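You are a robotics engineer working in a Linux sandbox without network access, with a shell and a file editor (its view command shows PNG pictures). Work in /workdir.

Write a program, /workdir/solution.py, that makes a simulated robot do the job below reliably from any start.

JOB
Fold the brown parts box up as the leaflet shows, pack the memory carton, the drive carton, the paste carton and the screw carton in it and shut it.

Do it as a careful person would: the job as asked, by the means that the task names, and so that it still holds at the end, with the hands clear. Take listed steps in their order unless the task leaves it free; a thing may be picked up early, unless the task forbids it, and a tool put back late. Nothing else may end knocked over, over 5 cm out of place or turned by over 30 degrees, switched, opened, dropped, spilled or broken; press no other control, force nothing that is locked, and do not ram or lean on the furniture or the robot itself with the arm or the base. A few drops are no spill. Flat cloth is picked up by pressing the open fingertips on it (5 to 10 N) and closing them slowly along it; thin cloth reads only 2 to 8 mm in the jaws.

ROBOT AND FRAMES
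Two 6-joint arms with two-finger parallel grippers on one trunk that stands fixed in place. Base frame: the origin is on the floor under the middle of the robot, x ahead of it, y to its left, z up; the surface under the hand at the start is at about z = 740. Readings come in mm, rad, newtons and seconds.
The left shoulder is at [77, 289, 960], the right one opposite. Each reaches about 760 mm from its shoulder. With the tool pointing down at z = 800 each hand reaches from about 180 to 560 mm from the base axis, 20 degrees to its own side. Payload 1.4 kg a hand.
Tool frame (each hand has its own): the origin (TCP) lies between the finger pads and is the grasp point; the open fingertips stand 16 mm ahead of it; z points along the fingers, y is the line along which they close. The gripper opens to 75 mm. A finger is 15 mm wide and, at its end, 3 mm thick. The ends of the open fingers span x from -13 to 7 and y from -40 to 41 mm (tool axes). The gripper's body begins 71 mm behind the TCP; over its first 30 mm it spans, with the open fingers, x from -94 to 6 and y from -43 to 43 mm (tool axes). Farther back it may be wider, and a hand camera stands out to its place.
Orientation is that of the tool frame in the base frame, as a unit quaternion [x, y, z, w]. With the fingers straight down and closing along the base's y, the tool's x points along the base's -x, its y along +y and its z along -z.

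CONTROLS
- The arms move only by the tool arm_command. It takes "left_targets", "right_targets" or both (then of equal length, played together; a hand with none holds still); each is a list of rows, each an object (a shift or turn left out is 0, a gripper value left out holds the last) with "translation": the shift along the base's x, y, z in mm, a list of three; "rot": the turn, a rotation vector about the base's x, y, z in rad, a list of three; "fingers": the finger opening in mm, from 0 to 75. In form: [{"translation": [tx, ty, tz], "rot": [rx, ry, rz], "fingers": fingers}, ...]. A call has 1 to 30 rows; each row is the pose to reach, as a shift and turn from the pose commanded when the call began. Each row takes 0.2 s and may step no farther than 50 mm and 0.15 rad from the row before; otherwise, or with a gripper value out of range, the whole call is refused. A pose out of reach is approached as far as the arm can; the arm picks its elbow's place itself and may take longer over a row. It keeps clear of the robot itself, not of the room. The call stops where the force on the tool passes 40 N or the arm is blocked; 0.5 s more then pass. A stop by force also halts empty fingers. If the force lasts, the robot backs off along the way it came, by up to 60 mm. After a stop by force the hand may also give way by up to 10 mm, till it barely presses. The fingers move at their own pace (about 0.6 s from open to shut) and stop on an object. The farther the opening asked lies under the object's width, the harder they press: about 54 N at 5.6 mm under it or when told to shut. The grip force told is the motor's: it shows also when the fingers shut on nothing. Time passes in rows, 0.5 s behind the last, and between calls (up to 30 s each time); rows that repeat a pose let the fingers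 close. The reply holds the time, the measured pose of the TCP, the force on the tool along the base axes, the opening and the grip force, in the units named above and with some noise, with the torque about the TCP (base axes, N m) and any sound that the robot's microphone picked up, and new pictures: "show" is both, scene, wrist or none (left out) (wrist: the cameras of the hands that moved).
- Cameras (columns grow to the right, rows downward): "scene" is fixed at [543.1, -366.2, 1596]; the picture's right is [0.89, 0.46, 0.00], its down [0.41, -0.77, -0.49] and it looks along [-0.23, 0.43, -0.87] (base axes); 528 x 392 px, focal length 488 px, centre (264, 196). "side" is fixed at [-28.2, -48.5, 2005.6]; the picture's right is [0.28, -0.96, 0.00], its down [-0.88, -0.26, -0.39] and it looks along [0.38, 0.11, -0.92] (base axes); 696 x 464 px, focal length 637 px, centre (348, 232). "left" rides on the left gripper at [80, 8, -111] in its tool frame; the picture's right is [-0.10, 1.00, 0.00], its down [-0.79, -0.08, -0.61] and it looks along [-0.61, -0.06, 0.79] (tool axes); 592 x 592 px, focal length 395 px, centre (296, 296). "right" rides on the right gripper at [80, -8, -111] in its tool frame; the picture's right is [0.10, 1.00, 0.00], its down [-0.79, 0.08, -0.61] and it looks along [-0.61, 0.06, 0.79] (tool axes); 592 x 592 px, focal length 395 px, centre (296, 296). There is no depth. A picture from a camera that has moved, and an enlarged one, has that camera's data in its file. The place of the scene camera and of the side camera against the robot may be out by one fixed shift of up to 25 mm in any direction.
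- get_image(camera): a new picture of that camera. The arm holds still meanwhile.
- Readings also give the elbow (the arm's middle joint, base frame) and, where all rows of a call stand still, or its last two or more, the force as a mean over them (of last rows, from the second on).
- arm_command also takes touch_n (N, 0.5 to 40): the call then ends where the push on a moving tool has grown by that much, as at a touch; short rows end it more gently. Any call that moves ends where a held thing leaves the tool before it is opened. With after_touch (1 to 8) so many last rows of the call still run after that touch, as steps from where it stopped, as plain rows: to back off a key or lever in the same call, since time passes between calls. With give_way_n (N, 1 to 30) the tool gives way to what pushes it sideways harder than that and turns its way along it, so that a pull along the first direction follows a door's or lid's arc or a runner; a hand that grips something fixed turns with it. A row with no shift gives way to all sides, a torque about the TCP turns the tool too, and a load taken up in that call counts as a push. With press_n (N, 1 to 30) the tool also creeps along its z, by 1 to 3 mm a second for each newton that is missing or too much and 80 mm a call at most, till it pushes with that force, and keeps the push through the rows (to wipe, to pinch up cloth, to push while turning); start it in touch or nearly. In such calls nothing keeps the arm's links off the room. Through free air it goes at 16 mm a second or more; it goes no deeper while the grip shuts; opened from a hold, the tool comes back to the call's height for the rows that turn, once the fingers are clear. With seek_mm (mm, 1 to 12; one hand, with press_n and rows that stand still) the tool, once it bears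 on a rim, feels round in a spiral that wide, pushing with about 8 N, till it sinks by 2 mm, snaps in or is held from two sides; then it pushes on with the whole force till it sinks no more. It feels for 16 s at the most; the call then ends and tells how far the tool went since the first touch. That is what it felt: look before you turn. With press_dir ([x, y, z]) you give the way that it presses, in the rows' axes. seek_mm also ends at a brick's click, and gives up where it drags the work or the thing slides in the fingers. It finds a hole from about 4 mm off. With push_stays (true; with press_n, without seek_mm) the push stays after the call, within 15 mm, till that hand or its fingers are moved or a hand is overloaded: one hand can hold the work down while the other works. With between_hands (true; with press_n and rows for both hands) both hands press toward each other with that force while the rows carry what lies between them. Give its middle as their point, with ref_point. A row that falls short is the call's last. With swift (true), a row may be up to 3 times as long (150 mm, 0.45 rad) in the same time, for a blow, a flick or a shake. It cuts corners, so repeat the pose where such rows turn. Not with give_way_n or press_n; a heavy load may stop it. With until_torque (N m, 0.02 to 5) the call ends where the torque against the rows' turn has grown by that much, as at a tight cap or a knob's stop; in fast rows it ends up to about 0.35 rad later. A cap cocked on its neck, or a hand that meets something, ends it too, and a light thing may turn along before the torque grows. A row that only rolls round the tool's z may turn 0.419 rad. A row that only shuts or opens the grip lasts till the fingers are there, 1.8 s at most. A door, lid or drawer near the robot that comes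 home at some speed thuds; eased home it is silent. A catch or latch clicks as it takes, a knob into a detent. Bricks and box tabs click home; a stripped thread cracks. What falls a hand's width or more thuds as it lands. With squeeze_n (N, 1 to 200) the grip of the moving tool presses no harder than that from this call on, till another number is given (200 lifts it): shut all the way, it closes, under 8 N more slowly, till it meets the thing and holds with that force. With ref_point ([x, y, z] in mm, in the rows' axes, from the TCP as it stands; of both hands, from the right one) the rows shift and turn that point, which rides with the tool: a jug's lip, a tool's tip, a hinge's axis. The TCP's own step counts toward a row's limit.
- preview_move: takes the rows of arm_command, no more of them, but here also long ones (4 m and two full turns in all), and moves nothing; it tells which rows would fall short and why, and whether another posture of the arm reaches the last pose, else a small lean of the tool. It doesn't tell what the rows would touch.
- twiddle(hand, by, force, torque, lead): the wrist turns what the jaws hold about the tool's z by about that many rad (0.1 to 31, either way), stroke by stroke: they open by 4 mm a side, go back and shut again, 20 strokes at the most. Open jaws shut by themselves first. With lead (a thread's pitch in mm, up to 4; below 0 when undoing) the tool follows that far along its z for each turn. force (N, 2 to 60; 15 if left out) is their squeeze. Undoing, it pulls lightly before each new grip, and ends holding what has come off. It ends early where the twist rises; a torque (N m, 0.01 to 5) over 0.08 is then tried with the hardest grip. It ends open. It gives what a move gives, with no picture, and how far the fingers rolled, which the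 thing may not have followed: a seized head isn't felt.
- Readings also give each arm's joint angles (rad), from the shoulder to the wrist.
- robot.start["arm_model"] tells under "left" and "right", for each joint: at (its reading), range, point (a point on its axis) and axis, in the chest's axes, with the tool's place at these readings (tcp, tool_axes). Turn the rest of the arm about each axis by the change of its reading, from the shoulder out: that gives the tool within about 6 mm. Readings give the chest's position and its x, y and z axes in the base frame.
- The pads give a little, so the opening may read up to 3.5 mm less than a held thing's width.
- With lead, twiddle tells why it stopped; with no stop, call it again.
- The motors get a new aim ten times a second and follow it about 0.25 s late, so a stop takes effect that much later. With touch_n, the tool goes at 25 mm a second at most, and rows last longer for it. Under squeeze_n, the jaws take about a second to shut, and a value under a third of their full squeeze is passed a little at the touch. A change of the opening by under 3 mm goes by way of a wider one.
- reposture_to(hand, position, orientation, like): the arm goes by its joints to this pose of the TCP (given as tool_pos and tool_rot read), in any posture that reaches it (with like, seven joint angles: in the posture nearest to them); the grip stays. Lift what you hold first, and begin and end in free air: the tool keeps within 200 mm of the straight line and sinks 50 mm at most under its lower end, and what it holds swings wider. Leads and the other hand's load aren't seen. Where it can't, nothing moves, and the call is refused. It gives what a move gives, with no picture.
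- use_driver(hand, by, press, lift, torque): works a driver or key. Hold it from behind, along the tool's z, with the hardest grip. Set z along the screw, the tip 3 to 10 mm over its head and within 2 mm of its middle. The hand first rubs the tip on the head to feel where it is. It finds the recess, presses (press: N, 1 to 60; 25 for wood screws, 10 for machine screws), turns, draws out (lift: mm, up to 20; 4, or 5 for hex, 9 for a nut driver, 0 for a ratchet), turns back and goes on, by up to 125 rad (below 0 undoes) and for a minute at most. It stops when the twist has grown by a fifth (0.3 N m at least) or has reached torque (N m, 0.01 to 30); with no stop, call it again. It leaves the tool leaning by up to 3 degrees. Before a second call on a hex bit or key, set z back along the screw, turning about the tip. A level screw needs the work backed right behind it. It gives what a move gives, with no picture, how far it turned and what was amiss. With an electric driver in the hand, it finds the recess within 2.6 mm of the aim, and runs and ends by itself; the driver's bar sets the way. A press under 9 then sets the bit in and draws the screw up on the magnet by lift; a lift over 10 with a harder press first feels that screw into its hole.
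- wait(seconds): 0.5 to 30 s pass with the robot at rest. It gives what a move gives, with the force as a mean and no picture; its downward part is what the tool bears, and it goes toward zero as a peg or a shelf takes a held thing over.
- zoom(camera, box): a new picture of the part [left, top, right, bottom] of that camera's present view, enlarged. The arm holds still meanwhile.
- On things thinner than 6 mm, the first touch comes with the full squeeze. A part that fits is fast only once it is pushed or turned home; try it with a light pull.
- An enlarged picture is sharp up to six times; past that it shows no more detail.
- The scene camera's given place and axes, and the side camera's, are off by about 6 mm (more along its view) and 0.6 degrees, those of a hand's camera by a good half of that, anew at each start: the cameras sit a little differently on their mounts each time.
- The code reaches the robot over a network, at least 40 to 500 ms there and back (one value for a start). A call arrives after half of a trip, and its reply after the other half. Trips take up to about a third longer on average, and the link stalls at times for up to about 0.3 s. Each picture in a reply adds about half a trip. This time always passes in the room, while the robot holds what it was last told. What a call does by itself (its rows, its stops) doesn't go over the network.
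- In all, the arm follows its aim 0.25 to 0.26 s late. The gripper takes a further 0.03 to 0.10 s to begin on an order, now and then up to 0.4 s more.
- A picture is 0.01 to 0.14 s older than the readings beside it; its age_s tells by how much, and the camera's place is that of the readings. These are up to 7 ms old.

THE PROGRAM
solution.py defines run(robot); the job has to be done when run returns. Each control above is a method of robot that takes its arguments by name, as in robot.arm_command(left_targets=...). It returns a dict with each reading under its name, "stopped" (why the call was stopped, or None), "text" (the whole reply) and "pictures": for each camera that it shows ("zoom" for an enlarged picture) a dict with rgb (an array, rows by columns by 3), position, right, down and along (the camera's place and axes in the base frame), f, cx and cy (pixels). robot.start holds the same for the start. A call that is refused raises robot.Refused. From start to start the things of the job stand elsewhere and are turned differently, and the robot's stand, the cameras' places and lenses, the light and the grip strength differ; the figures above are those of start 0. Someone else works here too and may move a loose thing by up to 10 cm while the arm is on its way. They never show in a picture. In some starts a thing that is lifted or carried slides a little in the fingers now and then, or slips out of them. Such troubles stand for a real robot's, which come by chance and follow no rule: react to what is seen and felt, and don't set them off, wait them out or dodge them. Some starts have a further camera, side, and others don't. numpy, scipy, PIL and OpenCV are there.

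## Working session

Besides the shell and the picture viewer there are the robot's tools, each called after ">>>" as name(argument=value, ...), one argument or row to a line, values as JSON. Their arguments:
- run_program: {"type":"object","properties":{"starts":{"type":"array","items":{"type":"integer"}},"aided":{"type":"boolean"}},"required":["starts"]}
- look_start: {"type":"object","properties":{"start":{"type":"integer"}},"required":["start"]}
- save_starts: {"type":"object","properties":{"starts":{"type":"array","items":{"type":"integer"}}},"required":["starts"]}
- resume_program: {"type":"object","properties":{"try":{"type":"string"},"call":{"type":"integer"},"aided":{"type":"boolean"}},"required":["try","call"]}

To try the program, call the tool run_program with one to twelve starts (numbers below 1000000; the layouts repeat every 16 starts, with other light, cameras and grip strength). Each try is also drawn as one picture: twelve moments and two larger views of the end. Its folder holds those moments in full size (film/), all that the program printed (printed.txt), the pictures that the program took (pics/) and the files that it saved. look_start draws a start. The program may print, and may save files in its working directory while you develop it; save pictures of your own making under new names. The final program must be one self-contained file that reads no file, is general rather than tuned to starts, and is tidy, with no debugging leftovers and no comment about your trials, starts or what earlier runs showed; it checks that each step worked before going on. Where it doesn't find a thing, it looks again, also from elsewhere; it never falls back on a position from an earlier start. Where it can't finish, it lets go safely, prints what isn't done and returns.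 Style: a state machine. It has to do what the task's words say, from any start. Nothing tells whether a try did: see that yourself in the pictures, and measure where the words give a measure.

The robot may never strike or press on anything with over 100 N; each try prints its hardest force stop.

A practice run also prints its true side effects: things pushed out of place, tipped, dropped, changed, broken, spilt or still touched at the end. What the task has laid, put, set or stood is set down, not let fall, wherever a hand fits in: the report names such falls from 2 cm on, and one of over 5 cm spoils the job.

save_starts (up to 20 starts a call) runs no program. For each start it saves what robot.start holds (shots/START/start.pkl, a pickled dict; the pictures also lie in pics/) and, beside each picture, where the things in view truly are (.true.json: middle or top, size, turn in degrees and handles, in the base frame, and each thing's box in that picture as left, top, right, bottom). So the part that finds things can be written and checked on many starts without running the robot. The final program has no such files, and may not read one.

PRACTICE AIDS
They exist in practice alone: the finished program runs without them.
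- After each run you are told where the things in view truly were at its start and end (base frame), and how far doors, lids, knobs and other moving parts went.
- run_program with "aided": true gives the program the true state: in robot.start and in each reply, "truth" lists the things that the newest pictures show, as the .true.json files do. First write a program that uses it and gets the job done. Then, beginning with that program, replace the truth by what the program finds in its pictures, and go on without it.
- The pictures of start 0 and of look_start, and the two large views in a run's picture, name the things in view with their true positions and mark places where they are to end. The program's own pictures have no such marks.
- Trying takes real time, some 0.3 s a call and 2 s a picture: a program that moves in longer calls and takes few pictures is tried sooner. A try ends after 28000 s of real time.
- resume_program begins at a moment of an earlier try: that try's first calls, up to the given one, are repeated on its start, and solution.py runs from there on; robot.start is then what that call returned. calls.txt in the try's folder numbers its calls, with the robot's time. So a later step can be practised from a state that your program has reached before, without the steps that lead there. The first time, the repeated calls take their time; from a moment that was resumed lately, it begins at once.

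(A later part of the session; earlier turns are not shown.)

```bash
cd /workdir && cat src/h_*.py
```

```text
# ---------------------------------------------------------------- folding

# How a panel is bent on the table: a point on its crease, the crease's length, the heading and distance of its edge,
# the lean of the folding hand, where the other hand holds down, and the angle, force and seconds
# of the last press. Card springs back by about two fifths, so it is bent far past upright.
Crease = namedtuple("Crease", "point length outward width lean hold angle force seconds")
CREASES = {
    "left side": Crease((-86.7, 32), 136, 180, 48.8, 30, (30, -50), 148, 19, 7),
    "right side": Crease((86.7, 42), 136, 0, 48.8, -30, (-30, -50), 146, 17, 7),
    "front wall": Crease((0, -71.5), 172, -90, 101.0, -28, (0, 52), 70, 1, 3),
    "wall top": Crease((-17, -123.0), 165, -90, 49.7, *[None] * 5),
    "left lid wing": Crease((-81.5, 210), 118, 180, 41.0, 25, (10, 148), 163, 7, 6),
    "right lid wing": Crease((81.5, 212), 118, 0, 41.0, -28, (-40, 150), 163, 7, 6),
    "lid flap": Crease((0, 253), 153, 90, 41.0, 0, (0, 160), 100, 5, 2),
}
FROM_FRONT = attitude(20, 45, 79)
FROM_BACK = attitude(-90, 35, -90)
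OVER_FRONT_WALL = astride(-90, -1, -28)
FLAT_FROM_FRONT = attitude(20, 55, 90)
OVER_LID = attitude(20, 35, 90)
BEHIND_LID = tip_at((0, 225, 120), attitude(0, 20, -90))
# How the lid is swung over: the stages of the left hand (see Folder.straddling) and the force of the right one.
LID_SWING = (((30, 10, 50, 0, 0, 62), 0), ((48, 20, 52, 0.5, 0, 63), 0.8), ((66, 30, 52, 1.3, 0, 66), 1.3),
             ((80, 38, 50, 2), 1.7), ((90, 44, 48, 2.5), 1.8), ((90, 54, 43, 2.7), 1.2), ((90, 65, 31, 3), 0.3))
FOLD_Y, PACK_Y = 150.0, 50.0  # there both hands reach the box's front half, or its lid


@lru_cache(maxsize=None)
def gripper_cloud(width):
    """Points along the edges of a gripper's solids."""
    return np.concatenate([np.linspace(solid[i], solid[k], int(np.linalg.norm(solid[i] - solid[k]) / 3) + 2)
                           for solid in gripper_solids(width)
                           for i in range(8) for k in range(i) if i ^ k in (1, 2, 4)])


class Folder:
    """The hand movements that fold and shut the box. Points and forces are in the box frame."""

    def __init__(self, rig, box, eyes):
        self.rig, self.box, self.eyes = rig, box, eyes
        self.tries = 0  # how often the present step has been tried before

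    def at(self, point, rot, spot=FINGERTIPS):
        return self.box.pose @ tip_at(point, rot, spot)

    def push(self, side, point, rot, force, spot=FINGERTIPS):
        return self.rig.arms[side].pushing(self.at(point, rot, spot), self.box.pose[:3, :3] @ force, spot)

    def push_face(self, side, name, angles, point, rot, force, gap=0.0):
        """Shut fingers, their tips near a point, push on the outside of a panel that stands upright."""
        panel = panel_poses(angles)[name]
        cloud = apply(inverse(panel) @ tip_at(point, rot), gripper_cloud(0))
        inward = panel[:3, 2] * (1, 1, 0)
        depth = cloud[on_panel(name, cloud), 2].max()
        return self.push(side, point - inward * (depth + gap), rot, inward * force)

    def reached(self, side, spot=FINGERTIPS):
        return apply(inverse(self.box.pose) @ self.rig.arms[side].actual, spot)

    def travel(self, side, target, opening):
        self.rig.travel(side, target, opening, self.box.clearance(side))

    def approach(self, side, target, opening):
        """Travel to a pose, but make sure that the box is still there before coming down."""
        rise = TABLE_Z + self.box.clearance(side) - apply(target, FINGERTIPS)[2]
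        self.travel(side, self.rig.raised(side, target, max(rise, 0.0)), opening)
        self.eyes.confirm_box(OTHER[side])
        self.rig.move({side: [target]})

    @contextmanager
    def holding(self, side, point, rot, force):
        """One hand holds the card down while the other works."""
        point = vec(*point, CARD)
        self.approach(side, self.at(point + 6 * Z, rot), 0)
        self.rig.move({side: [self.at(point, rot), self.push(side, point, rot, -3 * Z),
                              self.push(side, point - Z, rot, -force * Z)]}, step=10)
        yield
        self.eyes.retire(OTHER[side])
        self.rig.move({side: [self.at(point - Z, rot), self.at(point + 15 * Z, rot)]}, step=12)

    def touch(self, side, point, shift):
        """Set the shut fingertips on the flat blank so that they trail the wrist in a shift; leading,
        they would jam. Returns the pose at which they meet the card."""
        arm, point = self.rig.arms[side], apply(self.box.pose, (*point, 0))

        def merit(tool):
            room = min(arm.room(pose(offset) @ tool) for offset in (20 * Z, 20 * Z + shift + 25 * unit(shift)))
            return 3 * min(room, 0.15) + min(unit(apply(tool, -Arm.HAND) - point) @ unit(shift), 0.03)

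        tool = max((tip_at(point, attitude(yaw, lean, yaw)) for lean in (26, 0)
                    for yaw in {"left": (-15, -55, 25), "right": (50, 95, 10)}[side]), key=merit)
        self.approach(side, pose(14 * Z) @ tool, 0)
        self.rig.move({side: [pose(-Z) @ tool]}, step=5)
        return arm.actual

    def slide(self, goal, points):
        """Slide the blank to a place under the fingertips, set at a point for each hand."""
        rig, box = self.rig, self.box
        ends, forces = {}, {}
        for side, point in points.items():
            shift = apply(on_table(*goal) - box.pose, (*point, 0))
            ends[side] = pose(shift + 4 * unit(shift)) @ self.touch(side, point, shift)
            forces[side] = 2.6 * unit(shift) - 7 * Z
        box.place, aims = vec(*goal), dict(ends)
        for _ in range(2):
            rig.move({side: [rig.arms[side].pushing(aim, forces[side])] for side, aim in aims.items()}, step=10)
            for side, end in ends.items():
                short = apply(end, FINGERTIPS) - apply(rig.arms[side].actual, FINGERTIPS)
                aims[side] = pose(short * (1, 1, 0)) @ aims[side]
        for side in reversed(points):
            rig.lift(side, 15)

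    def bring_to_bench(self):
        """One hand shifts the blank and two turn it; a locked front wall gives a handle for both."""
        box = self.box
        if box.locked and box.place[1] < FOLD_Y + 20:
            self.carry(box.bench)
        elif abs(box.place[2]) < 3 or np.linalg.norm((box.place - box.bench)[:2]) > 30:
            self.slide((*box.bench[:2], box.place[2]), {"left": (0, 30)})
        else:
            front = -152 if box.angles["front wall"] + box.curl < 3 else -30
            self.slide(box.bench, {"left": (0, 175), "right": (0, front)})

    def pry(self, name):
        """Raise a flat panel's edge a little: one finger presses beside its crease while the other
        squeezes its edge, and the hand rolls."""
        rig, arm, crease = self.rig, self.rig.arms["left"], CREASES[name]
        outward, opening = level(crease.outward), crease.width + 9
        # The arm gives way toward its shoulder, so for a panel on the far side the fingers start farther out and down.
        far = max(outward[0], 0)
        point, drop = vec(*crease.point, 0) - (7 - 2 * far) * outward, (1.85, 1.6, 2.1)[self.tries % 3] + 0.4 * far

        def stance(camera):
            rot = astride(crease.outward, camera, 0, np.degrees(2.2 / opening))
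            return rot, -np.sign(rot[:, 1] @ outward)

        rot, inner = max(map(stance, (-1, 1)), key=lambda s: arm.room(self.at(point + outward * opening / 2, s[0])))
        spot = (0, inner * (opening / 2 + 1.5), TIP)
        self.approach("left", self.at(point + 10 * Z, rot, spot), opening)
        rig.move({"left": [self.push("left", point, rot, -force * Z, spot) for force in (0, 0, 10, 23)]}, step=5)
        axis = self.box.pose[:3, :3] @ np.cross(outward, Z)
        for _ in range(3):
            # The outer fingertip has to hang beside the edge without bearing on the table.
            excess = inner * opening * arm.actual[2, 1] - drop
            if abs(excess) > 0.2:
                rig.move({"left": [about(apply(arm.actual, spot), turn(axis, np.degrees(excess / opening))) @ arm.aim]})
        rig.move({"left": [crease.width - 8]}, squeeze_n=14)
        if arm.width > crease.width - 1:
            spot, gripping = (0, inner * (arm.width / 2 + 3), TIP), arm.actual
            rig.move({"left": [arm.pushing(about(apply(gripping, spot), turn(axis, angle)) @ gripping, -25 * Z, spot)
                               for angle in np.linspace(0, 29, 10)[1:]]})
            rig.wait(3)
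        rig.move({"left": [opening + 4]})
        rig.lift("left", 15)

    def stroke(self, side, name, rot):
        """Bend a panel over with the pad of the outer finger, hold it there and let it back."""
        rig, crease = self.rig, CREASES[name]
        outward, hinge, opening = level(crease.outward), vec(*crease.point, CARD / 2), 56
        spot = (-5 * np.sign(crease.lean), np.sign(rot[:, 1] @ outward) * opening / 2, TIP)

        begin = self.box.angles[name]

        def arc(angle, force=None, beyond=0.0):
            radial = outward * cosd(angle) + Z * sind(angle)
            onward = Z * cosd(angle) - outward * sind(angle)
            radius = crease.width + beyond - (np.interp(angle, (20, 50, 85), (0, 4, 12)) if begin < 40 else 12)
            if force is None:
                moment = crease.length * (0.6 + angle / 90) * np.interp(angle, (0.8 * begin, 1.7 * begin + 1), (0.2, 1))
                load = onward * moment / crease.width - radial * np.interp(angle, (20, 45, 80), (4.5, 3, 0))
            else:
                load = force * (onward - 0.05 * radial)
            return self.push(side, hinge + radius * radial - onward * CARD / 2, rot, load, spot)

        if begin < 40:
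            edge = hinge * (1, 1, 0) + outward * crease.width * cosd(begin)
            self.travel(side, self.at(edge + 7 * outward + 8 * Z, rot, spot), opening)
            rig.move({side: [self.at(edge + 7 * outward, rot, spot),
                             self.push(side, edge + 7 * outward - 4 * Z, rot, -4 * Z, spot)]}, step=6)
            edge[2] = np.clip(self.reached(side, spot)[2], -6, 4)
            rig.move({side: [self.push(side, edge, rot, -5 * Z - 4.5 * outward, spot)]}, step=8)
            rig.move({side: [self.push(side, edge + 5 * Z, rot, -4.5 * outward, spot)]}, step=2.5)
            begin = 10
        else:
            self.travel(side, arc(begin - 28, 0, 12), opening)
        way = [arc(angle) for angle in np.arange(begin, crease.angle - 8, 10)]
        rig.move({side: way + [arc(crease.angle, crease.force)]}, step=12)
        lever = self.reached(side, spot) - hinge
        if abs(heading((lever @ outward, lever[2])) - crease.angle) < 14:
            self.box.angles[name] = 0.6 * crease.angle
        rig.wait(crease.seconds)
        free = max(0.55 * crease.angle - 15, 15)
        rig.move({side: [arc(crease.angle - 10, 0.3 * crease.force)]
                  + [arc(angle, 0) for angle in np.linspace(crease.angle - 22, free + 5, 4)] + [arc(free, 0, 14)]},
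                 step=16)

    def raise_panel(self, name):
        if self.box.angles[name] < 4:
            self.pry(name)
        else:
            with self.holding("right", CREASES[name].hold, FROM_FRONT, 25):
                self.stroke("left", name, astride(CREASES[name].outward, 1, CREASES[name].lean, 6))

    def fold_ear(self, name):
        """Push an ear round, low down, until it nearly meets its side wall."""
        side, rot, distance = {"left back ear": ("left", attitude(60, 25, -75), 42),
                               "right back ear": ("left", attitude(95, 28, -85), 48),
                               "left front ear": ("right", attitude(-40, 32, 90), 42),
                               "right front ear": ("right", attitude(-60, 25, 60), 48)}[name]
        wall = PANELS[name][0]
        corner = np.sign(PANELS[name][3][0]) * (97.7, 68 + distance)

        def pushing(angle, force=0.0, gap=0.0):
            angles = {wall: 86, name: angle}
            point = apply(panel_poses(angles)[name], (*corner, 0))
            point[2] = np.interp(angle, (40, 90), (11, 21))
            return self.push_face(side, name, angles, point, rot, force, gap)

        hold = ("right", (-30, -50), FROM_FRONT, 22) if side == "left" else ("left", (0, 52), FROM_BACK, 22)
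        begin = self.box.angles[name]
        with self.holding(*hold):
            self.travel(side, pushing(max(begin, -20) - 5, 0, 10), 0)
            if begin < 20:
                self.rig.move({side: [pushing(angle, 1) for angle in (0, 15, 35)]}, step=8, rest=8)
                begin = 20
            self.rig.move({side: [pushing(begin)] + [pushing(angle, 0.8) for angle in np.linspace(begin + 15, 160, 9)]},
                          step=14)
            self.rig.wait(4)
            self.rig.move({side: [pushing(angle) for angle in (135, 110, 85, 60)]}, step=20)
        self.box.angles.update({wall: 80, name: 90})

    def raise_front_wall(self):
        """Crease the front wall, and set the side walls upright so that it can pass over their ears."""
        with self.holding("left", CREASES["front wall"].hold, FROM_BACK, 22):
            if self.box.angles["front wall"] < 18:
                self.stroke("right", "front wall", astride(-90, -1, CREASES["front wall"].lean, 6))
                self.box.angles.update({"front wall": 28, "wall top": 4, "inner wall": 6})
            for name, spot, rot in (("right side", (124.7, -58, 0), attitude(-70, 32, 68)),
                                    ("left side", (-124.7, -50, 0), attitude(105, 20, 20))):
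                if self.box.angles[name] < 86:
                    clear, upright = (
                        self.push_face("right", name, {name: angle}, apply(panel_poses({name: angle})[name], spot),
                                       rot, force, gap) for angle, force, gap in ((76, 0, 8), (93, 1.5 + self.tries / 2, 0)))
                    self.travel("right", clear, 0)
                    self.rig.move({"right": [upright, upright, upright, clear]}, step=5)

    def roll_front_wall(self):
        """Roll the front wall over the ears and pinch it flat, then drive its tabs into the slots."""
        rig, rot, opening = self.rig, OVER_FRONT_WALL, 50
        spot = (3, np.sign(rot[1, 1]) * (opening / 2 + 1.5), TIP)
        push = partial(self.push, "right")

        def rolling(wall, curl, gap=0.0):
            panel = panel_poses({"front wall": wall, "wall top": curl / 2, "inner wall": curl / 2})["inner wall"]
            edge, face, top = apply(panel, ((0, -172.7, 0), (0, -161.5, -gap), (0, -124, CARD / 2)))
            share = np.interp(wall + curl, (70, 110), (0, 1))
            point = (1 - share) * (edge - (0, 4 + gap, 12)) + share * face
            ahead = 0 if gap else np.interp(curl, (0, 50, 90, 140), (1.5, 2, 1, -1))
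            moment = np.interp(curl, (0, 48, 180), (24, 155, 303))
            lever = point - top
            down = 0 if curl < 45 else np.clip((moment - ahead * lever[2]) / max(lever[1], 20), 0, 14)
            return push(point, rot, vec(0, ahead, -down), spot)

        stages = ((30, 8), (45, 15), (60, 22), (75, 32), (84, 45), (86, 55), (87, 70), (87, 85), (88, 100),
                  (88, 115), (89, 135))
        wall, curl = self.box.angles["front wall"], self.box.curl
        with self.holding("left", CREASES["front wall"].hold, FROM_BACK, 22):
            if curl > 60:
                self.right_front_wall()
                wall = 88
            else:
                self.travel("right", rolling(wall - 6, curl - 10, 8), opening)
            rig.move({"right": [(rolling(max(wall, a), max(curl, b)), opening) for a, b in stages if a > wall or b > curl]
                      + [rolling(*stages[-1])]}, step=11)
            rig.move({"right": [(push((0, -57, 22), rot, vec(0, 1, -5)), 36),
                                (push((0, -62, 12), rot, vec(0, 1, -2)), 24)]}, step=4)
            for width in (19, 16, 13, 10, 7, 0):
                rig.move({"right": [(push((0, max(width, 10) / 2 - 73, 12), rot, Y), width)]}, step=4, rest=2)
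            rig.move({"right": [26, 26, self.at((0, -68, 24), rot)]}, step=10)
            self.drive_tabs(0)
        self.box.angles.update(ROLLED)

    def right_front_wall(self):
        """Push a front wall that has sprung back half rolled upright with one finger, and bring the other over it."""
        rot = astride(-90, -1, -28, np.clip(130 - self.box.curl, 15, 36))

        def pushing(wall, opening, force):
            spot = (3, -np.sign(rot[1, 1]) * opening / 2, TIP)
            point = apply(panel_poses({"front wall": wall})["front wall"], (0, -112, 0))
            return self.push("right", point, rot, force * Y, spot), opening

        begin = self.box.angles["front wall"]
        self.travel("right", pose(-16 * self.box.pose[:3, 1]) @ pushing(begin, 75, 0)[0], 75)
        self.rig.move({"right": [pushing(begin, 75, 0), pushing(90, 75, 4), pushing(90, 42, 4)]}, step=8)

    def drive_tabs(self, u):
        """Pinch the front wall lightly and wipe its inner side down, so that the tabs click in."""
        self.rig.move({"right": [0]}, squeeze_n=12)
        self.rig.move({"right": [self.push("right", (u, -68, 14), OVER_FRONT_WALL, -22 * Z)]}, step=3, rest=2)
        self.rig.move({"right": [self.at((u, -68, 16), OVER_FRONT_WALL), 26, 26]})

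    def lock_tabs(self):
        u = (-35, 20, 0)[self.tries % 3]
        self.approach("right", self.at((u, -66, 24), OVER_FRONT_WALL), 34)
        self.rig.move({"right": [self.at((u, -68, 12), OVER_FRONT_WALL), 0, 0, 26, 26,
                                 self.at((u, -68, 24), OVER_FRONT_WALL)]}, step=6)
        self.drive_tabs(u)

    def carry(self, goal):
        """Slide the box to a place by its locked front wall."""
        grip = tip_at((0, -68, 24), astride(-90, -1, -22))
        self.approach("right", self.box.pose @ grip, 30)
        self.rig.move({"right": [0]}, squeeze_n=30)
        places = np.linspace(self.box.place, goal, 8)[1:]
        self.box.place = vec(*goal)
        self.rig.move({"right": [on_table(*place) @ grip for place in places]}, step=15, swing=5)
        self.rig.move({"right": [30, 30]})
        self.rig.lift("right", 45)

    def lift_by_wing(self):
        """Pinch the lid's left wing and pull lid and back wall up by it."""
        rig = self.rig

        def pulling(angle, lean, force, tension):
            wing = panel_poses({"back wall": angle, "left lid wing": 97})["left lid wing"]
            point = apply(wing, (-101.5, 208, CARD / 2))
            radial = unit((point - (0, 71.5, 0)) * (0, 1, 1))
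            return self.push("left", point, turn(wing[:3, 1], 7) @ attitude(-90, lean, 90),
                             force * np.cross(X, radial) + tension * radial, (0, 0, 10))

        self.travel("left", pulling(self.box.angles["back wall"], -15, 0, 0), 28)
        rig.move({"left": [0]}, squeeze_n=12)
        rig.move({"left": [pulling(12 + 14 * k, 4 * k - 12, 1 + k / 4, 2) for k in range(5)]}, step=14)
        rig.wait(3)
        rig.move({"left": [pulling(52, 0, 1, 0), pulling(35, -5, 0, 0)]}, step=14)
        rig.move({"left": [28, 28, rig.arms["left"].aim @ pose(-45 * Z)]})

    def raise_back_wall(self):
        """Push on the lid from behind, as far as the flap stays clear of the hand that holds the floor down."""
        def pushing(wall, lid, distance, lean, force):
            panel = panel_poses({"back wall": wall, "lid": lid})["lid"]
            return self.push("left", apply(panel, (0, 121 + distance, -2)), attitude(-10, lean, -85),
                             panel[:3, 2] * force)

        with self.holding("right", (-22, -12), attitude(0, 29, 100), 20):
            if self.box.angles["back wall"] < 18:
                self.lift_by_wing()
                return
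            self.travel("left", self.at((0, 256, 62), attitude(-10, 22, -85)), 0)
            self.rig.move({"left": [pushing(*stage) for stage in (
                (19, 0, 112, 33, 0), (30, 3, 113, 40, 0.5), (42, 14, 114, 45, 1), (56, 25, 116, 45, 1.5),
                (70, 31, 118, 45, 1.5), (80, 35, 119, 45, 1.8))]}, step=15)
            self.rig.wait(4)
            self.box.angles.update({"back wall": 40, "lid": 15})
            self.rig.move({"left": [pushing(65, 27, 118, 45, 0), pushing(48, 19, 116, 44, 0), pushing(35, 10, 115, 40, 0),
                                    self.at((0, 225, 120), attitude(-10, 20, -85))]}, step=15)

    def straddling(self, wall, lid, lean, force, backing=0.0, distance=68):
        """The open left hand: one fingertip presses on the lid, the other backs the back wall."""
        panel = panel_poses({"back wall": wall, "lid": lid})["lid"]
        target = self.push("left", apply(panel, (0, 121 + distance, 0)), attitude(0, lean, -90),
                           panel[:3, 2] * force, (0, -38.5, TIP))
        return self.rig.arms["left"].pushing(target, -backing * self.box.pose[:3, 1], (0, 37.5, 8))

    def stopping(self, force, gap=0.0):
        """The right hand as a stop for the box, against its front wall."""
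        return self.push("right", (0, -75 - gap, 42), FLAT_FROM_FRONT, force * Y)

    def swing_lid(self, stages):
        self.rig.move({"left": [(self.straddling(*stage), 75) for stage, _ in stages],
                       "right": [self.stopping(force) for _, force in stages]}, step=12)

    def close_on_box(self):
        self.approach("right", self.stopping(0, 8), 0)
        self.travel("left", self.box.pose @ BEHIND_LID, 0)

    def crease_back_wall(self):
        """Hold the back wall upright for a while, and let it back."""
        self.close_on_box()
        self.swing_lid(LID_SWING[:5])
        self.rig.wait(5)
        self.box.angles.update({"back wall": 47, "lid": 20})
        self.swing_lid([((*stage[:3], 0), 0) for stage, _ in LID_SWING[3::-1]])
        self.rig.move({"left": [self.box.pose @ BEHIND_LID], "right": [self.stopping(0, 12)]}, step=15)

    def tuck_flap(self):
        """Bend the flap in with the right hand while both hands bring the lid down."""
        def bending(lid, flap, force, gap=0.0):
            panel = panel_poses({"back wall": 90, "lid": lid, "lid flap": flap})["lid flap"]
            load = panel[:3, 2] * force
            return (self.straddling(90, lid, 96 - lid, 2, load[1] - 0.7),
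                    self.push("right", apply(panel, (0, 280, -2 - gap)), FLAT_FROM_FRONT, load))

        self.rig.move({"right": [self.stopping(0, 30), self.at((0, -105, 100), FLAT_FROM_FRONT), bending(65, 55, 0, 6)[1]]})
        for stages in (((65, 60, 1), (66, 80, 4), (67, 106, 7)), ((72, 105, 6.5), (77, 103, 5.5), (80, 98, 3), (81, 95, 0))):
            self.rig.move(dict(zip(HANDS, zip(*(bending(*stage) for stage in stages)))), step=8)
        self.rig.move({"right": [self.at((0, -85, 80), FLAT_FROM_FRONT)]})

    def press_lid(self):
        self.rig.move({"right": [self.at((0, -45, 95), OVER_LID)]})
        self.rig.move({"right": [self.push("right", (0, -45, 53), OVER_LID, -(4 + 2 * self.tries) * Z)]}, step=6)
        self.rig.lift("left", 40)
        self.rig.wait(10)
        self.rig.lift("right", 40)

    def shut(self):
        """Swing the lid over till its wings are in, tuck its flap in and press it home."""
        over_front = self.at((0, -85, 100), OVER_LID)
        if self.box.gape > 14:
            self.close_on_box()
            self.swing_lid(LID_SWING)
            self.tuck_flap()
            self.rig.move({"right": [over_front]})
        else:
            self.approach("right", over_front, 0)
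        self.press_lid()
        self.eyes.retire("right")
        self.eyes.retire("left")
        self.box.angles.update(SHUT)
```

```bash
cd /workdir && cat src/i_*.py
```

```text
# ---------------------------------------------------------------- moving the cartons

# A way to take hold of a carton: the tool's pose in the carton's frame, the carton's width between
# the fingers, their opening as they come down, and how good the hold is.
Grip = namedtuple("Grip", "pose across opening merit")
# A move of a carton to a goal. With nothing between the fingers, it is dragged.
Move = namedtuple("Move", "carton grip goal")


class Packer:
    """Moves the cartons with the right hand: out of the folding's way, into reach, and into the box."""

    LEEWAY = 2.5  # the least gap between the gripper and anything else
    BODY = (180, 868)  # the hand's camera keeps ahead of this x or over this z, for the robot's own base
    YARD = (470, -90)  # around here, between the box and the other things, a carton is easiest to take

    def __init__(self, rig, box, table, cartons, eyes):
        self.rig, self.box, self.table, self.cartons, self.eyes = rig, box, table, cartons, eyes
        self.arm = rig.arms["right"]

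    def resting(self, place):
        """The pose of a carton at a place, which may be on the box's floor."""
        return on_table(*place) @ pose(CARD * Z * self.box.has(place))

    def obstacles(self, *absent):
        """A function that tells how far points are from all that stands on the table but these cartons."""
        card = self.box.cloud()
        card = cKDTree(apply(self.box.pose, card[card[:, 2] > 5]))
        things = [self.table] + [other for other in self.cartons if other not in absent and other.place is not None]
        return lambda points: np.min([card.query(points, distance_upper_bound=30)[0] - CARD / 2]
                                     + [thing.gaps(points) for thing in things], axis=0)

    def in_the_way(self, points, margin=0.0):
        """Which points lie where the blank will pass on its way to the bench, or where the hands fold it."""
        box = self.box
        there = vec(*box.bench[:2], box.place[2])
        places = np.r_[np.linspace(box.place, there, 12), np.linspace(there, box.bench, 6)]
        swept = cKDTree(np.concatenate([apply(on_table(*place), EDGE_POINTS)[:, :2] for place in places]))
        aside, ahead = np.abs(points[..., 0] - box.bench[0]) - margin, box.bench[1] - points[..., 1] - margin
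        return ((swept.query(points[..., :2], distance_upper_bound=30)[0] < 8 + margin)
                | (aside < 100) & (ahead < 195) | (aside < 165) & (ahead < 135))

    def blocking(self):
        return [carton for carton in self.cartons
                if carton.place is None or self.in_the_way(carton.footprints([carton.place])).any()]

    def leeway(self, tool, opening, gaps, room=0.1):
        """How near the gripper comes to anything at a pose and over it; 0 if it can't get there."""
        farther = pose(8 * level(heading(tool[:3, 3] - self.arm.base)) + 15 * Z) @ tool
        if min(self.arm.room(tool), self.arm.room(farther) + 0.05) < room:
            return 0.0
        cloud = apply(tool, gripper_cloud(opening))
        camera = apply(tool, gripper_solids(opening)[-1]).min(0)
        return min(gaps(np.r_[cloud, cloud[::4] + 30 * Z, cloud[::4] + 65 * Z]).min(), camera[2] - TABLE_Z - 12,
                   max(camera[::2] - self.BODY))

    @staticmethod
    def holds(carton, leans=(-12, 0, 10, 20, 28, 35), yaws=(0, 180, 90, -90), backs=(0, 12)):
        """Ways to take a carton between the fingers, in the middle or somewhat toward the hand's back."""
        length, width, height = carton.size
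        return [Grip(tip_at(max(11.5, height - 10) * Z - back * level(yaw), attitude(yaw, lean, yaw), (0, 0, TIP - 5)),
                     across, across + (18 if carton.stowed is None else 12), -abs(lean - 8) / 8 - across / 10 - back / 8)
                for yaw in yaws for across in [length if yaw % 180 else width] if across < 50
                for lean in leans for back in backs if back < length / 4]

    def plan_transfer(self, carton, goals, gaps):
        """The move that lifts a carton to the first of some goals that it can, with the best grip; or None."""
        def leeway(place, grip, opening):
            return self.leeway(self.resting(place) @ grip.pose, opening, gaps)

        grips = [(leeway(carton.place, grip, grip.opening), grip) for grip in self.holds(carton)]
        grips = [(taking, grip) for taking, grip in grips if taking > (self.LEEWAY if carton.stowed is None else 0)]
        for goal in goals if grips else ():
            plans = [(grip.merit + min(taking, 8) + min(setting, 8) - grip.pose[:3, 0] @ level(40 - place[2]), grip, place)
                     for place in (goal, goal + 180 * Z) for taking, grip in grips
                     for setting in [leeway(place, grip, grip.across + 7)]
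                     if setting > 0 and leeway(place, grip, grip.across) > self.LEEWAY]
            if plans:
                return Move(carton, *max(plans, key=lambda plan: plan[0])[1:])
        return None

    def touches(self, carton):
        """Ways to set one finger on a carton, rolled onto its rubber pad, while the other hangs beside it."""
        length, _, height = carton.size
        outward = heading(carton.place - self.arm.base) - carton.place[2]
        for lean, along, swing in product((12, 25, 35, 41, 47, 52), (0, length / 2 - 14, 14 - length / 2), (5, 25, -15, 50, -35)):
            point, yaw = vec(along, 0, height), outward + swing
            beside = (carton.corners(np.eye(4)) - point) @ level(yaw + 90)
            for opening, finger in sorted((round(10 - (finger * beside).min()), finger) for finger in (-1, 1)):
                if opening < 60:
                    rot = turn(level(yaw), 9 * finger) @ attitude(yaw, lean, yaw)
                    yield Grip(tip_at(point, rot, (6, finger * opening / 2, TIP)), 0, opening, 0)

    def plan_drag(self, carton, goals, gaps):
        """The move that draws a carton under a fingertip to the first of some goals that it can; or None."""
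        def is_clear(grip, places):
            return all(self.leeway(on_table(*place) @ grip.pose, grip.opening, gaps) > self.LEEWAY for place in places)

        grips = deque(islice((grip for grip in self.touches(carton) if is_clear(grip, [carton.place])), 10))
        grips.rotate(-3 * sum(np.linalg.norm((former - carton.place)[:2]) < 15 for former in carton.former))
        for goal in goals if grips and carton.stowed is None else ():
            length = np.linalg.norm(goal - carton.place)
            ways = np.linspace(0, length, int(length / 6) + 2)
            passing = gaps(carton.footprints(carton.place + ways[:, None] * unit(goal - carton.place))).min(1)
            for grip in grips if (passing >= np.minimum(6, passing[0] - 0.5 + ways / 8)).all() else ():
                if is_clear(grip, np.linspace(goal, carton.place, 6)[:-1]):
                    return Move(carton, grip, goal)
        return None

    def is_handy(self, carton, place, gaps):
        """Whether a carton at this place could be gripped in a way that suits the box."""
        return any(self.leeway(on_table(*place) @ grip.pose, grip.opening, gaps, 0.17) > self.LEEWAY + 2.5
                   for grip in self.holds(carton, (10, 20), (0, 180), (0,)))

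    def free_places(self, carton, gaps, lifted):
        """Places for a carton other than where it is or has been, the best first."""
        places = block(np.arange(self.table.edge + 35, 680, 12), np.arange(-290, 0, 10),
                       (0, 30, 60, 90) if lifted else carton.place[2:])
        ways = [np.linalg.norm((places - former)[:, :2], axis=1) for former in [carton.place] + carton.former]
        prints = carton.footprints(places)
        room = gaps(prints).min(1)
        free = (np.min(ways, 0) > 18) & (room > 7) & (self.box.locked or ~self.in_the_way(prints, 10).any(1))
        far = np.linalg.norm(places[:, :2] - self.arm.base[:2], axis=1).clip(430)
        crosswise = np.abs(unit(places - carton.place) @ carton.pose[:3, 1])
        tipping = (crosswise * carton.size[2] > 0.75 * carton.size[1] - 4) & (not lifted)
        return places[free][np.argsort((0.05 * ways[0] + 0.2 * far + 30 * tipping - np.minimum(room, 20))[free])]

    def plan_shift(self, carton, handy, absent=(), spared=None):
        """The best move of a carton to a free place, or to a handy one, that leaves room for another move."""
        gaps = self.obstacles(carton, *absent)

        def goals(lifted):
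            places = self.free_places(carton, gaps, lifted)
            if not handy:
                places = places[np.argsort(np.linalg.norm(places[:, :2] - self.YARD, axis=1) // 25, kind="stable")]
            if spared and len(places):
                places = places[~self.hinders(carton, places, spared)]
            yield from (place for place in places if not handy or self.is_handy(carton, place, gaps))

        return self.plan_transfer(carton, goals(True), gaps) or self.plan_drag(carton, goals(False), gaps)

    @staticmethod
    def hinders(carton, places, move):
        """At which of some places a carton would be near the room that another one's move takes."""
        stops = np.linspace(move.carton.place, move.goal, 2 if move.grip.across else 16)
        hand = apply(move.grip.pose, gripper_cloud(move.grip.opening))
        taken = np.concatenate([*move.carton.footprints(stops), *(apply(on_table(*stop), hand) for stop in stops)])
        return np.isfinite(cKDTree(taken).query(carton.footprints(places), distance_upper_bound=21)[0]).any(1)

    def make_way(self, carton, plan):
        """Make the move that is planned for a carton, or else move one of the others out of its way.

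        The plan is a function of the cartons that are to be taken as absent.
        """
        others = sorted((other for other in self.cartons if other is not carton and other.stowed is None),
                        key=lambda other: np.linalg.norm(other.place[:2] - carton.place[:2]))
        wishes = ((plan(absent), absent) for count in (1, 2, 3) for absent in combinations(others, count))
        move = (plan(())
                or first(self.plan_shift(other, handy, spared=wish) for wish, absent in wishes if wish
                         for handy in (True, False) for other in absent if self.hinders(other, [other.place], wish)[0])
                or first(self.plan_shift(some, False) for some in sorted([carton] + others, key=lambda c: len(c.former))))
        if not move:
            raise Trouble(f"there is no way to get at the {carton.name}")
        self.make(move)

    def make(self, move):
        move.carton.former.append(move.carton.place)
        (self.transfer if move.grip.across else self.drag)(*move)

    def clear(self):
        self.eyes.find_lost_cartons()
        for carton in sorted(self.blocking(), key=lambda carton: carton.place[1])[:1]:
            self.make_way(carton, lambda absent: self.plan_shift(carton, True, absent) or self.plan_shift(carton, False, absent))

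    def slots_for(self, carton, gaps):
        """Places at or near a carton's slot that leave room for it and the fingers, the best first."""
        grip = self.holds(carton, (22,), (0,), (0,))[0]
        fingers = apply(grip.pose, gripper_cloud(grip.across + 7))
        needed = np.r_[fingers[fingers[:, 2] < 55], carton.footprints([(0, 0, 0)])[0] - TABLE_Z * Z]
        slots = []
        for offset in block(range(-12, 13, 3), range(-8, 9, 2), (0,)):
            u, v, yaw = carton.slot + offset
            place = vec(*apply(self.box.pose, (u, v, 0))[:2], self.box.place[2] + yaw)
            room = min(gaps(apply(self.resting(place), needed)).min(), carton.margin(pose((u, v, CARD), turn(Z, yaw))) - 2)
            if room > 0.5:
                slots.append((np.linalg.norm(offset) / 4 - min(room, 4), place))
        return [place for _, place in sorted(slots, key=lambda slot: slot[0])[:5]]

    def plan_stowing(self, carton, absent=()):
        gaps = self.obstacles(carton, *absent)
        return self.plan_transfer(carton, self.slots_for(carton, gaps), gaps)

    def pack(self, carton):
        """One move toward having a carton in its slot. One that fell into the box is set down anew if it can be."""
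        self.eyes.find_lost_cartons()
        if carton.is_inside():
            carton.dropped, astray = False, [carton] * carton.dropped
        elif self.slots_for(carton, self.obstacles(carton)):
            astray = []
        else:
            astray = [other for other in self.cartons if other is not carton and other.stray > 4]
        move = first(self.plan_stowing(other) for other in sorted(astray, key=lambda other: -other.stray))
        if move:
            self.make(move)
        elif not carton.is_inside():
            self.make_way(carton, lambda absent: self.plan_stowing(carton, absent) or self.plan_shift(carton, True, absent))

    def check_contents(self):
        """Look into the box. A carton that doesn't show there, but on the table, is no longer packed."""
        unpacked = first(carton for carton in self.cartons if not carton.is_packed())
        if unpacked:
            self.pack(unpacked)
            return
        view = self.eyes.view_of(self.box.place, 30)
        for carton in self.cartons:
            former = carton.place, carton.stowed, carton.size
            if not self.eyes.spot(carton, carton.place, view):
                self.eyes.survey()
            if carton.place is None or carton.stowed is not None and not carton.is_inside():
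                carton.place, carton.stowed, carton.size = former

    def feel(self, tool, height, aside):
        """Let a fingertip, or both, down from a pose onto a surface. Returns how much higher than thought it is."""
        rig, arm = self.rig, self.arm
        spot = min(block((-5, 6), (aside * np.sign(tool[2, 1]),), (TIP,)), key=lambda corner: apply(tool, corner)[2])
        touching = pose((height - apply(tool, spot)[2]) * Z) @ tool
        rig.move({"right": [pose(20 * Z) @ tool]}, step=15)
        rig.move({"right": [touching, arm.pushing(pose(-6 * Z) @ touching, -2.5 * Z, spot)]}, step=6)
        felt = apply(blend(arm.actual, arm.aim, -0.17), spot)[2] - height
        rig.move({"right": [pose((felt + 6) * Z) @ touching]}, step=8)
        return felt

    def close_in(self, carton, grip):
        """Look at a carton from near by and feel for it. Returns the pose at which the hand meets it."""
        rig, expected, opening = self.rig, carton.place, grip.opening
        hover = max((rig.raised("right", self.resting(expected) @ grip.pose @ pose(-back * Z), up)
                     for back, up in ((65, 40), (30, 65), (0, 80))), key=lambda tool: min(self.arm.room(tool), 0.04))
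        rig.travel("right", hover, opening, self.box.clearance("right"))
        if not self.eyes.spot(carton, expected, rig.hand_view("right")):
            raise Trouble(f"the {carton.name} is gone")
        if np.linalg.norm(shift_between(expected, carton.place)) > 15:
            raise Trouble(f"the {carton.name} isn't where it was")
        resting = self.resting(expected + shift_between(expected, carton.place))
        sight = apply(resting, Z * carton.size) - (self.arm.actual @ self.arm.mount)[:3, 3]
        rig.travel("right", rig.raised("right", resting @ grip.pose, 62), opening, 0)
        carton.place = carton.stowed = None
        height, aside = (0, 0) if grip.across else (carton.size[2], opening / 2)
        felt = self.feel(resting @ grip.pose, resting[2, 3] + height, aside)
        if felt > 9:
            raise Trouble(f"the fingers came down on something by the {carton.name}")
        return pose(sight * felt / sight[2]) @ resting @ grip.pose

    def check_arrival(self, carton, goal):
        self.rig.lift("right", 55)
        if not self.eyes.spot(carton, goal):
            raise Trouble(f"the {carton.name} isn't where it was put")

    def transfer(self, carton, grip, goal):
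        """Lift a carton, carry it as low as may be and set it down."""
        rig, setting = self.rig, self.resting(goal) @ grip.pose
        taking = self.close_in(carton, grip)
        rig.move({"right": [taking]})
        rig.move({"right": [0]}, squeeze_n=25)
        if abs(self.arm.width + 1 - grip.across) > 4:
            raise Trouble(f"the fingers missed the {carton.name}")

        def safely(low):
            tips = apply(low, [FINGERTIPS])
            to_box = np.linalg.norm((np.abs(apply(inverse(self.box.pose), tips)[0, :2]) - (87, 72)).clip(0))
            nearest = min(self.table.distances_at(tips)[1][0], to_box if self.box.angles["front wall"] > 45 else np.inf)
            return rig.raised("right", low, np.interp(nearest, (65, 110), (34, 0)))

        begin, end = (rig.raised("right", low, 32) for low in (taking, setting))
        way = [safely(low) for low in [begin] + rig.swing_way("right", begin, end)]
        carton.dropped = True
        try:
            rig.move({"right": [pose(10 * Z) @ taking] + way + [pose(20 * Z) @ setting]}, step=20, laden=True)
        except Trouble:
            if self.arm.width > grip.across - 5:
                rig.travel("right", taking, height=80)
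            raise
        rig.move({"right": [pose(-Z) @ setting]}, step=5, laden=True)
        carton.dropped = self.arm.width < grip.across - 5
        rig.move({"right": [grip.across + 7]})
        self.check_arrival(carton, goal)

    def drag(self, carton, grip, goal):
        """Draw a carton over the table under a fingertip."""
        rig, end = self.rig, on_table(*goal) @ grip.pose
        begin = self.close_in(carton, grip)
        end[2, 3] = begin[2, 3]
        onward = unit(end[:3, 3] - begin[:3, 3])
        across = on_table(*goal)[:3, 1]
        # Pressed behind its middle, a narrow carton doesn't tip over.
        behind = pose(-across * (onward @ across) * (carton.size[1] / 4 - 3))
        begin, end = behind @ pose(-3 * onward) @ begin, behind @ end

        def pressing(tool, up, press, pull):
            return rig.raised("right", self.arm.pushing(pose(up * Z) @ tool, pull * onward - press * Z), 0)

        rig.move({"right": [pressing(begin, 6, 0, 0), pressing(begin, 0, 0, 0), pressing(begin, -2, 5, 0)]}, step=6)
        rig.move({"right": [pressing(begin, -2.5, 5, 1.8), pressing(end, -2.5, 5, 1.8)]}, step=11)
        aim = end
        for _ in range(2):
            short = (apply(end, FINGERTIPS) - apply(self.arm.actual, FINGERTIPS)) * (1, 1, 0)
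            aim = pose(short.clip(-18, 18)) @ aim
            if short @ onward > 5 and self.arm.room(pressing(aim, -2.5, 5, 1.8)) > 0:
                rig.move({"right": [pressing(aim, -2.5, 5, 1.8)]}, step=6)
        self.check_arrival(carton, goal)
```

>>> run_program(
  starts=[110,111,112,113,114,115,116,117,118,119,120,121],
)

```text
start 110: the program ran to its end; ended at 1100 s after 563 calls; force stops 0; side effects: none; picture: runs/080_start110/film.png
truly, at the start (base frame, mm): brown parts box middle [393.0, 107.0, 741.0], turned 16.0 degrees; memory carton middle [365.0, -139.0, 749.0], turned -69.0 degrees; brown parts box inside top [392.0, 108.0, 743.0], turned 16.0 degrees; drive carton middle [461.0, -161.0, 749.0], turned -144.0 degrees; paste carton middle [653.0, -88.0, 750.0], turned -156.0 degrees; screw carton middle [567.0, -104.0, 750.0], turned 167.0 degrees; yellow tray middle [355.0, -280.0, 752.0], turned -90.0 degrees; cracked fan middle [465.0, -285.0, 747.0], turned -82.0 degrees; brown parts box inner wall middle [436.0, -39.0, 741.0], turned to -0.0 degrees (shut 90.0, open 0.0); brown parts box left front ear middle [314.0, -18.0, 741.0], turned to -0.0 degrees (shut 90.0, open 0.0); brown parts box wall top middle [428.0, -12.0, 741.0], turned to -0.0 degrees (shut 90.0, open 0.0); brown parts box left back ear middle [259.0, 167.0, 741.0], turned to 0.0 degrees (shut 90.0, open 0.0); brown parts box left side middle [286.0, 75.0, 741.0], turned to 0.0 degrees (shut 90.0, open 0.0); thumb screw middle [417.0, -390.0, 789.0], turned -90.0 degrees; brown parts box front wall middle [420.0, 14.0, 741.0], turned to -0.0 degrees (shut 90.0, open 0.0); brown parts box back wall middle [365.0, 199.0, 741.0], turned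 to -0.0 degrees (shut 90.0, open 0.0)
truly, at the end (base frame, mm): brown parts box middle [395.0, 50.0, 741.0], turned -2.0 degrees; memory carton middle [426.0, 75.0, 752.0], turned 178.0 degrees; brown parts box inside top [395.0, 51.0, 743.0], turned -2.0 degrees; drive carton middle [357.0, 82.0, 752.0], turned -92.0 degrees; paste carton middle [368.0, 25.0, 753.0], turned 178.0 degrees; screw carton middle [437.0, 18.0, 753.0], turned -93.0 degrees; brown parts box wall top middle [392.0, -19.0, 791.0], turned to 80.6 degrees (shut 90.0, open 0.0); brown parts box left front ear middle [335.0, -17.0, 766.0], turned to 89.6 degrees (shut 90.0, open 0.0); brown parts box front wall middle [392.0, -22.0, 766.0], turned to 89.5 degrees (shut 90.0, open 0.0); brown parts box lid flap middle [393.0, -11.0, 770.0], turned to 87.1 degrees (shut 90.0, open 0.0); brown parts box inner wall middle [392.0, -15.0, 767.0], turned to 98.5 degrees (shut 90.0, open 0.0); brown parts box left back ear middle [338.0, 120.0, 766.0], turned to 89.6 degrees (shut 90.0, open 0.0); brown parts box lid middle [395.0, 57.0, 790.0], turned to 92.5 degrees (shut 90.0, open 0.0); brown parts box back wall middle [397.0, 122.0, 766.0], turned to 87.5 degrees (shut 90.0, open 0.0); brown parts box left lid wing middle [315.0, 57.0, 772.0], turned to 96.5 degrees (shut 90.0, open 0.0); brown parts box right front ear middle [450.0, -21.0, 766.0], turned to 89.6 degrees (shut 90.0, open 0.0)
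truly, parts that move: brown parts box inner wall turns from 90 (shut) to 0 (open) degrees: -0 at the start, -0.1 to 108.1 on the way, 98.5 at the end; brown parts box left front ear turns from 90 (shut) to 0 (open) degrees: -0 at the start, -29.6 to 152.7 on the way, 89.6 at the end; brown parts box wall top turns from 90 (shut) to 0 (open) degrees: -0 at the start, -0.1 to 98.2 on the way, 80.6 at the end; brown parts box left back ear turns from 90 (shut) to 0 (open) degrees: 0 at the start, -26 to 155.3 on the way, 89.6 at the end; brown parts box left side turns from 90 (shut) to 0 (open) degrees: 0 at the start, 0 to 147.1 on the way, 89.2 at the end; brown parts box front wall turns from 90 (shut) to 0 (open) degrees: -0 at the start, -0.3 to 90.5 on the way, 89.5 at the end; brown parts box back wall turns from 90 (shut) to 0 (open) degrees: -0 at the start, -0.5 to 90.6 on the way, 87.5 at the end; brown parts box left lid wing turns from 90 (shut) to 0 (open) degrees: 0 at the start, 0 to 164.8 on the way, 96.5 at the end
The box is folded, packed and shut.

start 111: the program ran to its end; ended at 478 s after 267 calls; force stops 0; side effects: none; picture: runs/080_start111/film.png
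truly, at the start (base frame, mm): brown parts box middle [495.0, 183.0, 741.0], turned 3.0 degrees; memory carton middle [369.0, -131.0, 749.0], turned 78.0 degrees; brown parts box inside top [495.0, 185.0, 743.0], turned 3.0 degrees; drive carton middle [493.0, -156.0, 749.0], turned -139.0 degrees; paste carton middle [485.0, -64.0, 750.0], turned 121.0 degrees; screw carton middle [690.0, -90.0, 750.0], turned 40.0 degrees; thumb screw middle [383.0, -390.0, 789.0], turned -90.0 degrees; red shroud middle [425.0, -470.0, 787.0], turned -90.0 degrees; black fan middle [425.0, -434.0, 775.0], turned -90.0 degrees; brown parts box left side middle [384.0, 178.0, 741.0], turned to 0.0 degrees (shut 90.0, open 0.0); black fan middle [425.0, -506.0, 775.0], turned -90.0 degrees; brown parts box left front ear middle [389.0, 80.0, 741.0], turned to -0.0 degrees (shut 90.0, open 0.0); graphics card middle [421.0, -467.0, 766.0], turned -90.0 degrees; thumb screw middle [467.0, -390.0, 789.0], turned -90.0 degrees; brown parts box left back ear middle [379.0, 273.0, 741.0], turned to 0.0 degrees (shut 90.0, open 0.0); thumb screw middle [467.0, -550.0, 789.0], turned -90.0 degrees
truly, at the end (base frame, mm): brown parts box middle [433.0, 158.0, 741.0], turned 2.0 degrees; memory carton middle [369.0, -131.0, 749.0], turned 78.0 degrees; brown parts box inside top [433.0, 159.0, 743.0], turned 2.0 degrees; drive carton middle [493.0, -156.0, 749.0], turned -139.0 degrees; paste carton middle [442.0, -113.0, 750.0], turned -121.0 degrees; screw carton middle [690.0, -90.0, 750.0], turned 40.0 degrees; brown parts box left back ear middle [366.0, 223.0, 771.0], turned to 90.2 degrees (shut 90.0, open 0.0); brown parts box left side middle [342.0, 154.0, 766.0], turned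 to 79.3 degrees (shut 90.0, open 0.0); brown parts box left lid wing middle [325.0, 344.0, 742.0], turned to 0.0 degrees (shut 90.0, open 0.0); brown parts box back wall middle [429.0, 254.0, 742.0], turned to 0.0 degrees (shut 90.0, open 0.0); brown parts box left front ear middle [373.0, 86.0, 771.0], turned to 88.8 degrees (shut 90.0, open 0.0); brown parts box right back ear middle [495.0, 227.0, 771.0], turned to 92.3 degrees (shut 90.0, open 0.0); brown parts box lid middle [426.0, 345.0, 742.0], turned to -0.0 degrees (shut 90.0, open 0.0); brown parts box inner wall middle [439.0, 6.0, 745.0], turned to 5.0 degrees (shut 90.0, open 0.0); yellow tray middle [405.0, -280.0, 752.0], turned -90.0 degrees; brown parts box wall top middle [438.0, 34.0, 742.0], turned to 2.5 degrees (shut 90.0, open 0.0)
truly, parts that move: brown parts box left side turns from 90 (shut) to 0 (open) degrees: 0 at the start, 0 to 147.2 on the way, 79.3 at the end; brown parts box left front ear turns from 90 (shut) to 0 (open) degrees: -0 at the start, -29.7 to 153.7 on the way, 88.8 at the end; brown parts box left back ear turns from 90 (shut) to 0 (open) degrees: 0 at the start, -26.2 to 155.9 on the way, 90.2 at the end; brown parts box front wall turns from 90 (shut) to 0 (open) degrees: -0 at the start, -0.3 to 0.4 on the way, 0 at the end; brown parts box wall top turns from 90 (shut) to 0 (open) degrees: -0 at the start, -0 to 17.1 on the way, 2.5 at the end; brown parts box inner wall turns from 90 (shut) to 0 (open) degrees: -0 at the start, -0 to 20.3 on the way, 5 at the end; brown parts box back wall turns from 90 (shut) to 0 (open) degrees: -0 at the start, -0 to 0.3 on the way, 0 at the end; brown parts box left lid wing turns from 90 (shut) to 0 (open) degrees: 0 at the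 start, 0 to 0 on the way, 0 at the end
While trying to fold in the right front ear: the right hand can't reach [571.  55. 765.]
While trying to fold in the right front ear: the right hand can't reach [571.  56. 765.]
While trying to fold in the right front ear: the right hand can't reach [571.  55. 765.]
While trying to fold in the right front ear: the right hand can't reach [571.  55. 765.]
Not done: fold in the right front ear, raise the front wall, roll in the inner wall, lock the tabs, bring the lid into reach, loosen the left lid wing, loosen the right lid wing, loosen the lid flap, crease the left lid wing, crease the right lid wing, crease the lid flap, raise the back wall, crease the back wall, find the cartons, pack the memory carton, pack the drive carton, pack the paste carton, pack the screw carton, see that all is in, shut the lid

start 112: the program ran to its end; ended at 1085 s after 546 calls; force stops 0; side effects: none; picture: runs/080_start112/film.png
truly, at the start (base frame, mm): brown parts box middle [424.0, 154.0, 741.0], turned 2.0 degrees; memory carton middle [430.0, -137.0, 749.0], turned -165.0 degrees; brown parts box inside top [424.0, 155.0, 743.0], turned 2.0 degrees; drive carton middle [450.0, -212.0, 749.0], turned 9.0 degrees; paste carton middle [544.0, -87.0, 750.0], turned -18.0 degrees; screw carton middle [625.0, -134.0, 750.0], turned -144.0 degrees; brown parts box left side middle [313.0, 150.0, 741.0], turned to 0.0 degrees (shut 90.0, open 0.0); yellow tray middle [355.0, -330.0, 752.0], turned -90.0 degrees; brown parts box inner wall middle [428.0, 2.0, 742.0], turned to 0.0 degrees (shut 90.0, open 0.0); brown parts box left back ear middle [310.0, 246.0, 741.0], turned to 0.0 degrees (shut 90.0, open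 0.0); brown parts box left front ear middle [316.0, 53.0, 742.0], turned to 0.0 degrees (shut 90.0, open 0.0); cracked fan middle [465.0, -335.0, 747.0], turned -82.0 degrees; brown parts box wall top middle [427.0, 29.0, 742.0], turned to 0.0 degrees (shut 90.0, open 0.0); brown parts box back wall middle [421.0, 250.0, 742.0], turned to 0.0 degrees (shut 90.0, open 0.0); brown parts box front wall middle [427.0, 57.0, 742.0], turned to 0.0 degrees (shut 90.0, open 0.0); thumb screw middle [333.0, -440.0, 789.0], turned -90.0 degrees
truly, at the end (base frame, mm): brown parts box middle [397.0, 54.0, 741.0], turned -2.0 degrees; memory carton middle [425.0, 79.0, 752.0], turned 178.0 degrees; brown parts box inside top [397.0, 55.0, 743.0], turned -2.0 degrees; drive carton middle [357.0, 82.0, 752.0], turned 87.0 degrees; paste carton middle [368.0, 27.0, 753.0], turned -3.0 degrees; screw carton middle [439.0, 24.0, 753.0], turned -93.0 degrees; brown parts box wall top middle [394.0, -15.0, 791.0], turned to 81.2 degrees (shut 90.0, open 0.0); brown parts box left front ear middle [336.0, -12.0, 766.0], turned to 89.6 degrees (shut 90.0, open 0.0); brown parts box front wall middle [393.0, -18.0, 766.0], turned to 89.5 degrees (shut 90.0, open 0.0); brown parts box lid flap middle [394.0, -7.0, 770.0], turned to 87.1 degrees (shut 90.0, open 0.0); brown parts box inner wall middle [394.0, -11.0, 767.0], turned to 97.9 degrees (shut 90.0, open 0.0); brown parts box left back ear middle [340.0, 124.0, 766.0], turned to 89.6 degrees (shut 90.0, open 0.0); brown parts box back wall middle [400.0, 126.0, 766.0], turned to 87.5 degrees (shut 90.0, open 0.0); brown parts box lid middle [397.0, 61.0, 791.0], turned to 92.5 degrees (shut 90.0, open 0.0); brown parts box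 left lid wing middle [317.0, 61.0, 772.0], turned to 96.1 degrees (shut 90.0, open 0.0); brown parts box right front ear middle [451.0, -17.0, 766.0], turned to 89.6 degrees (shut 90.0, open 0.0)
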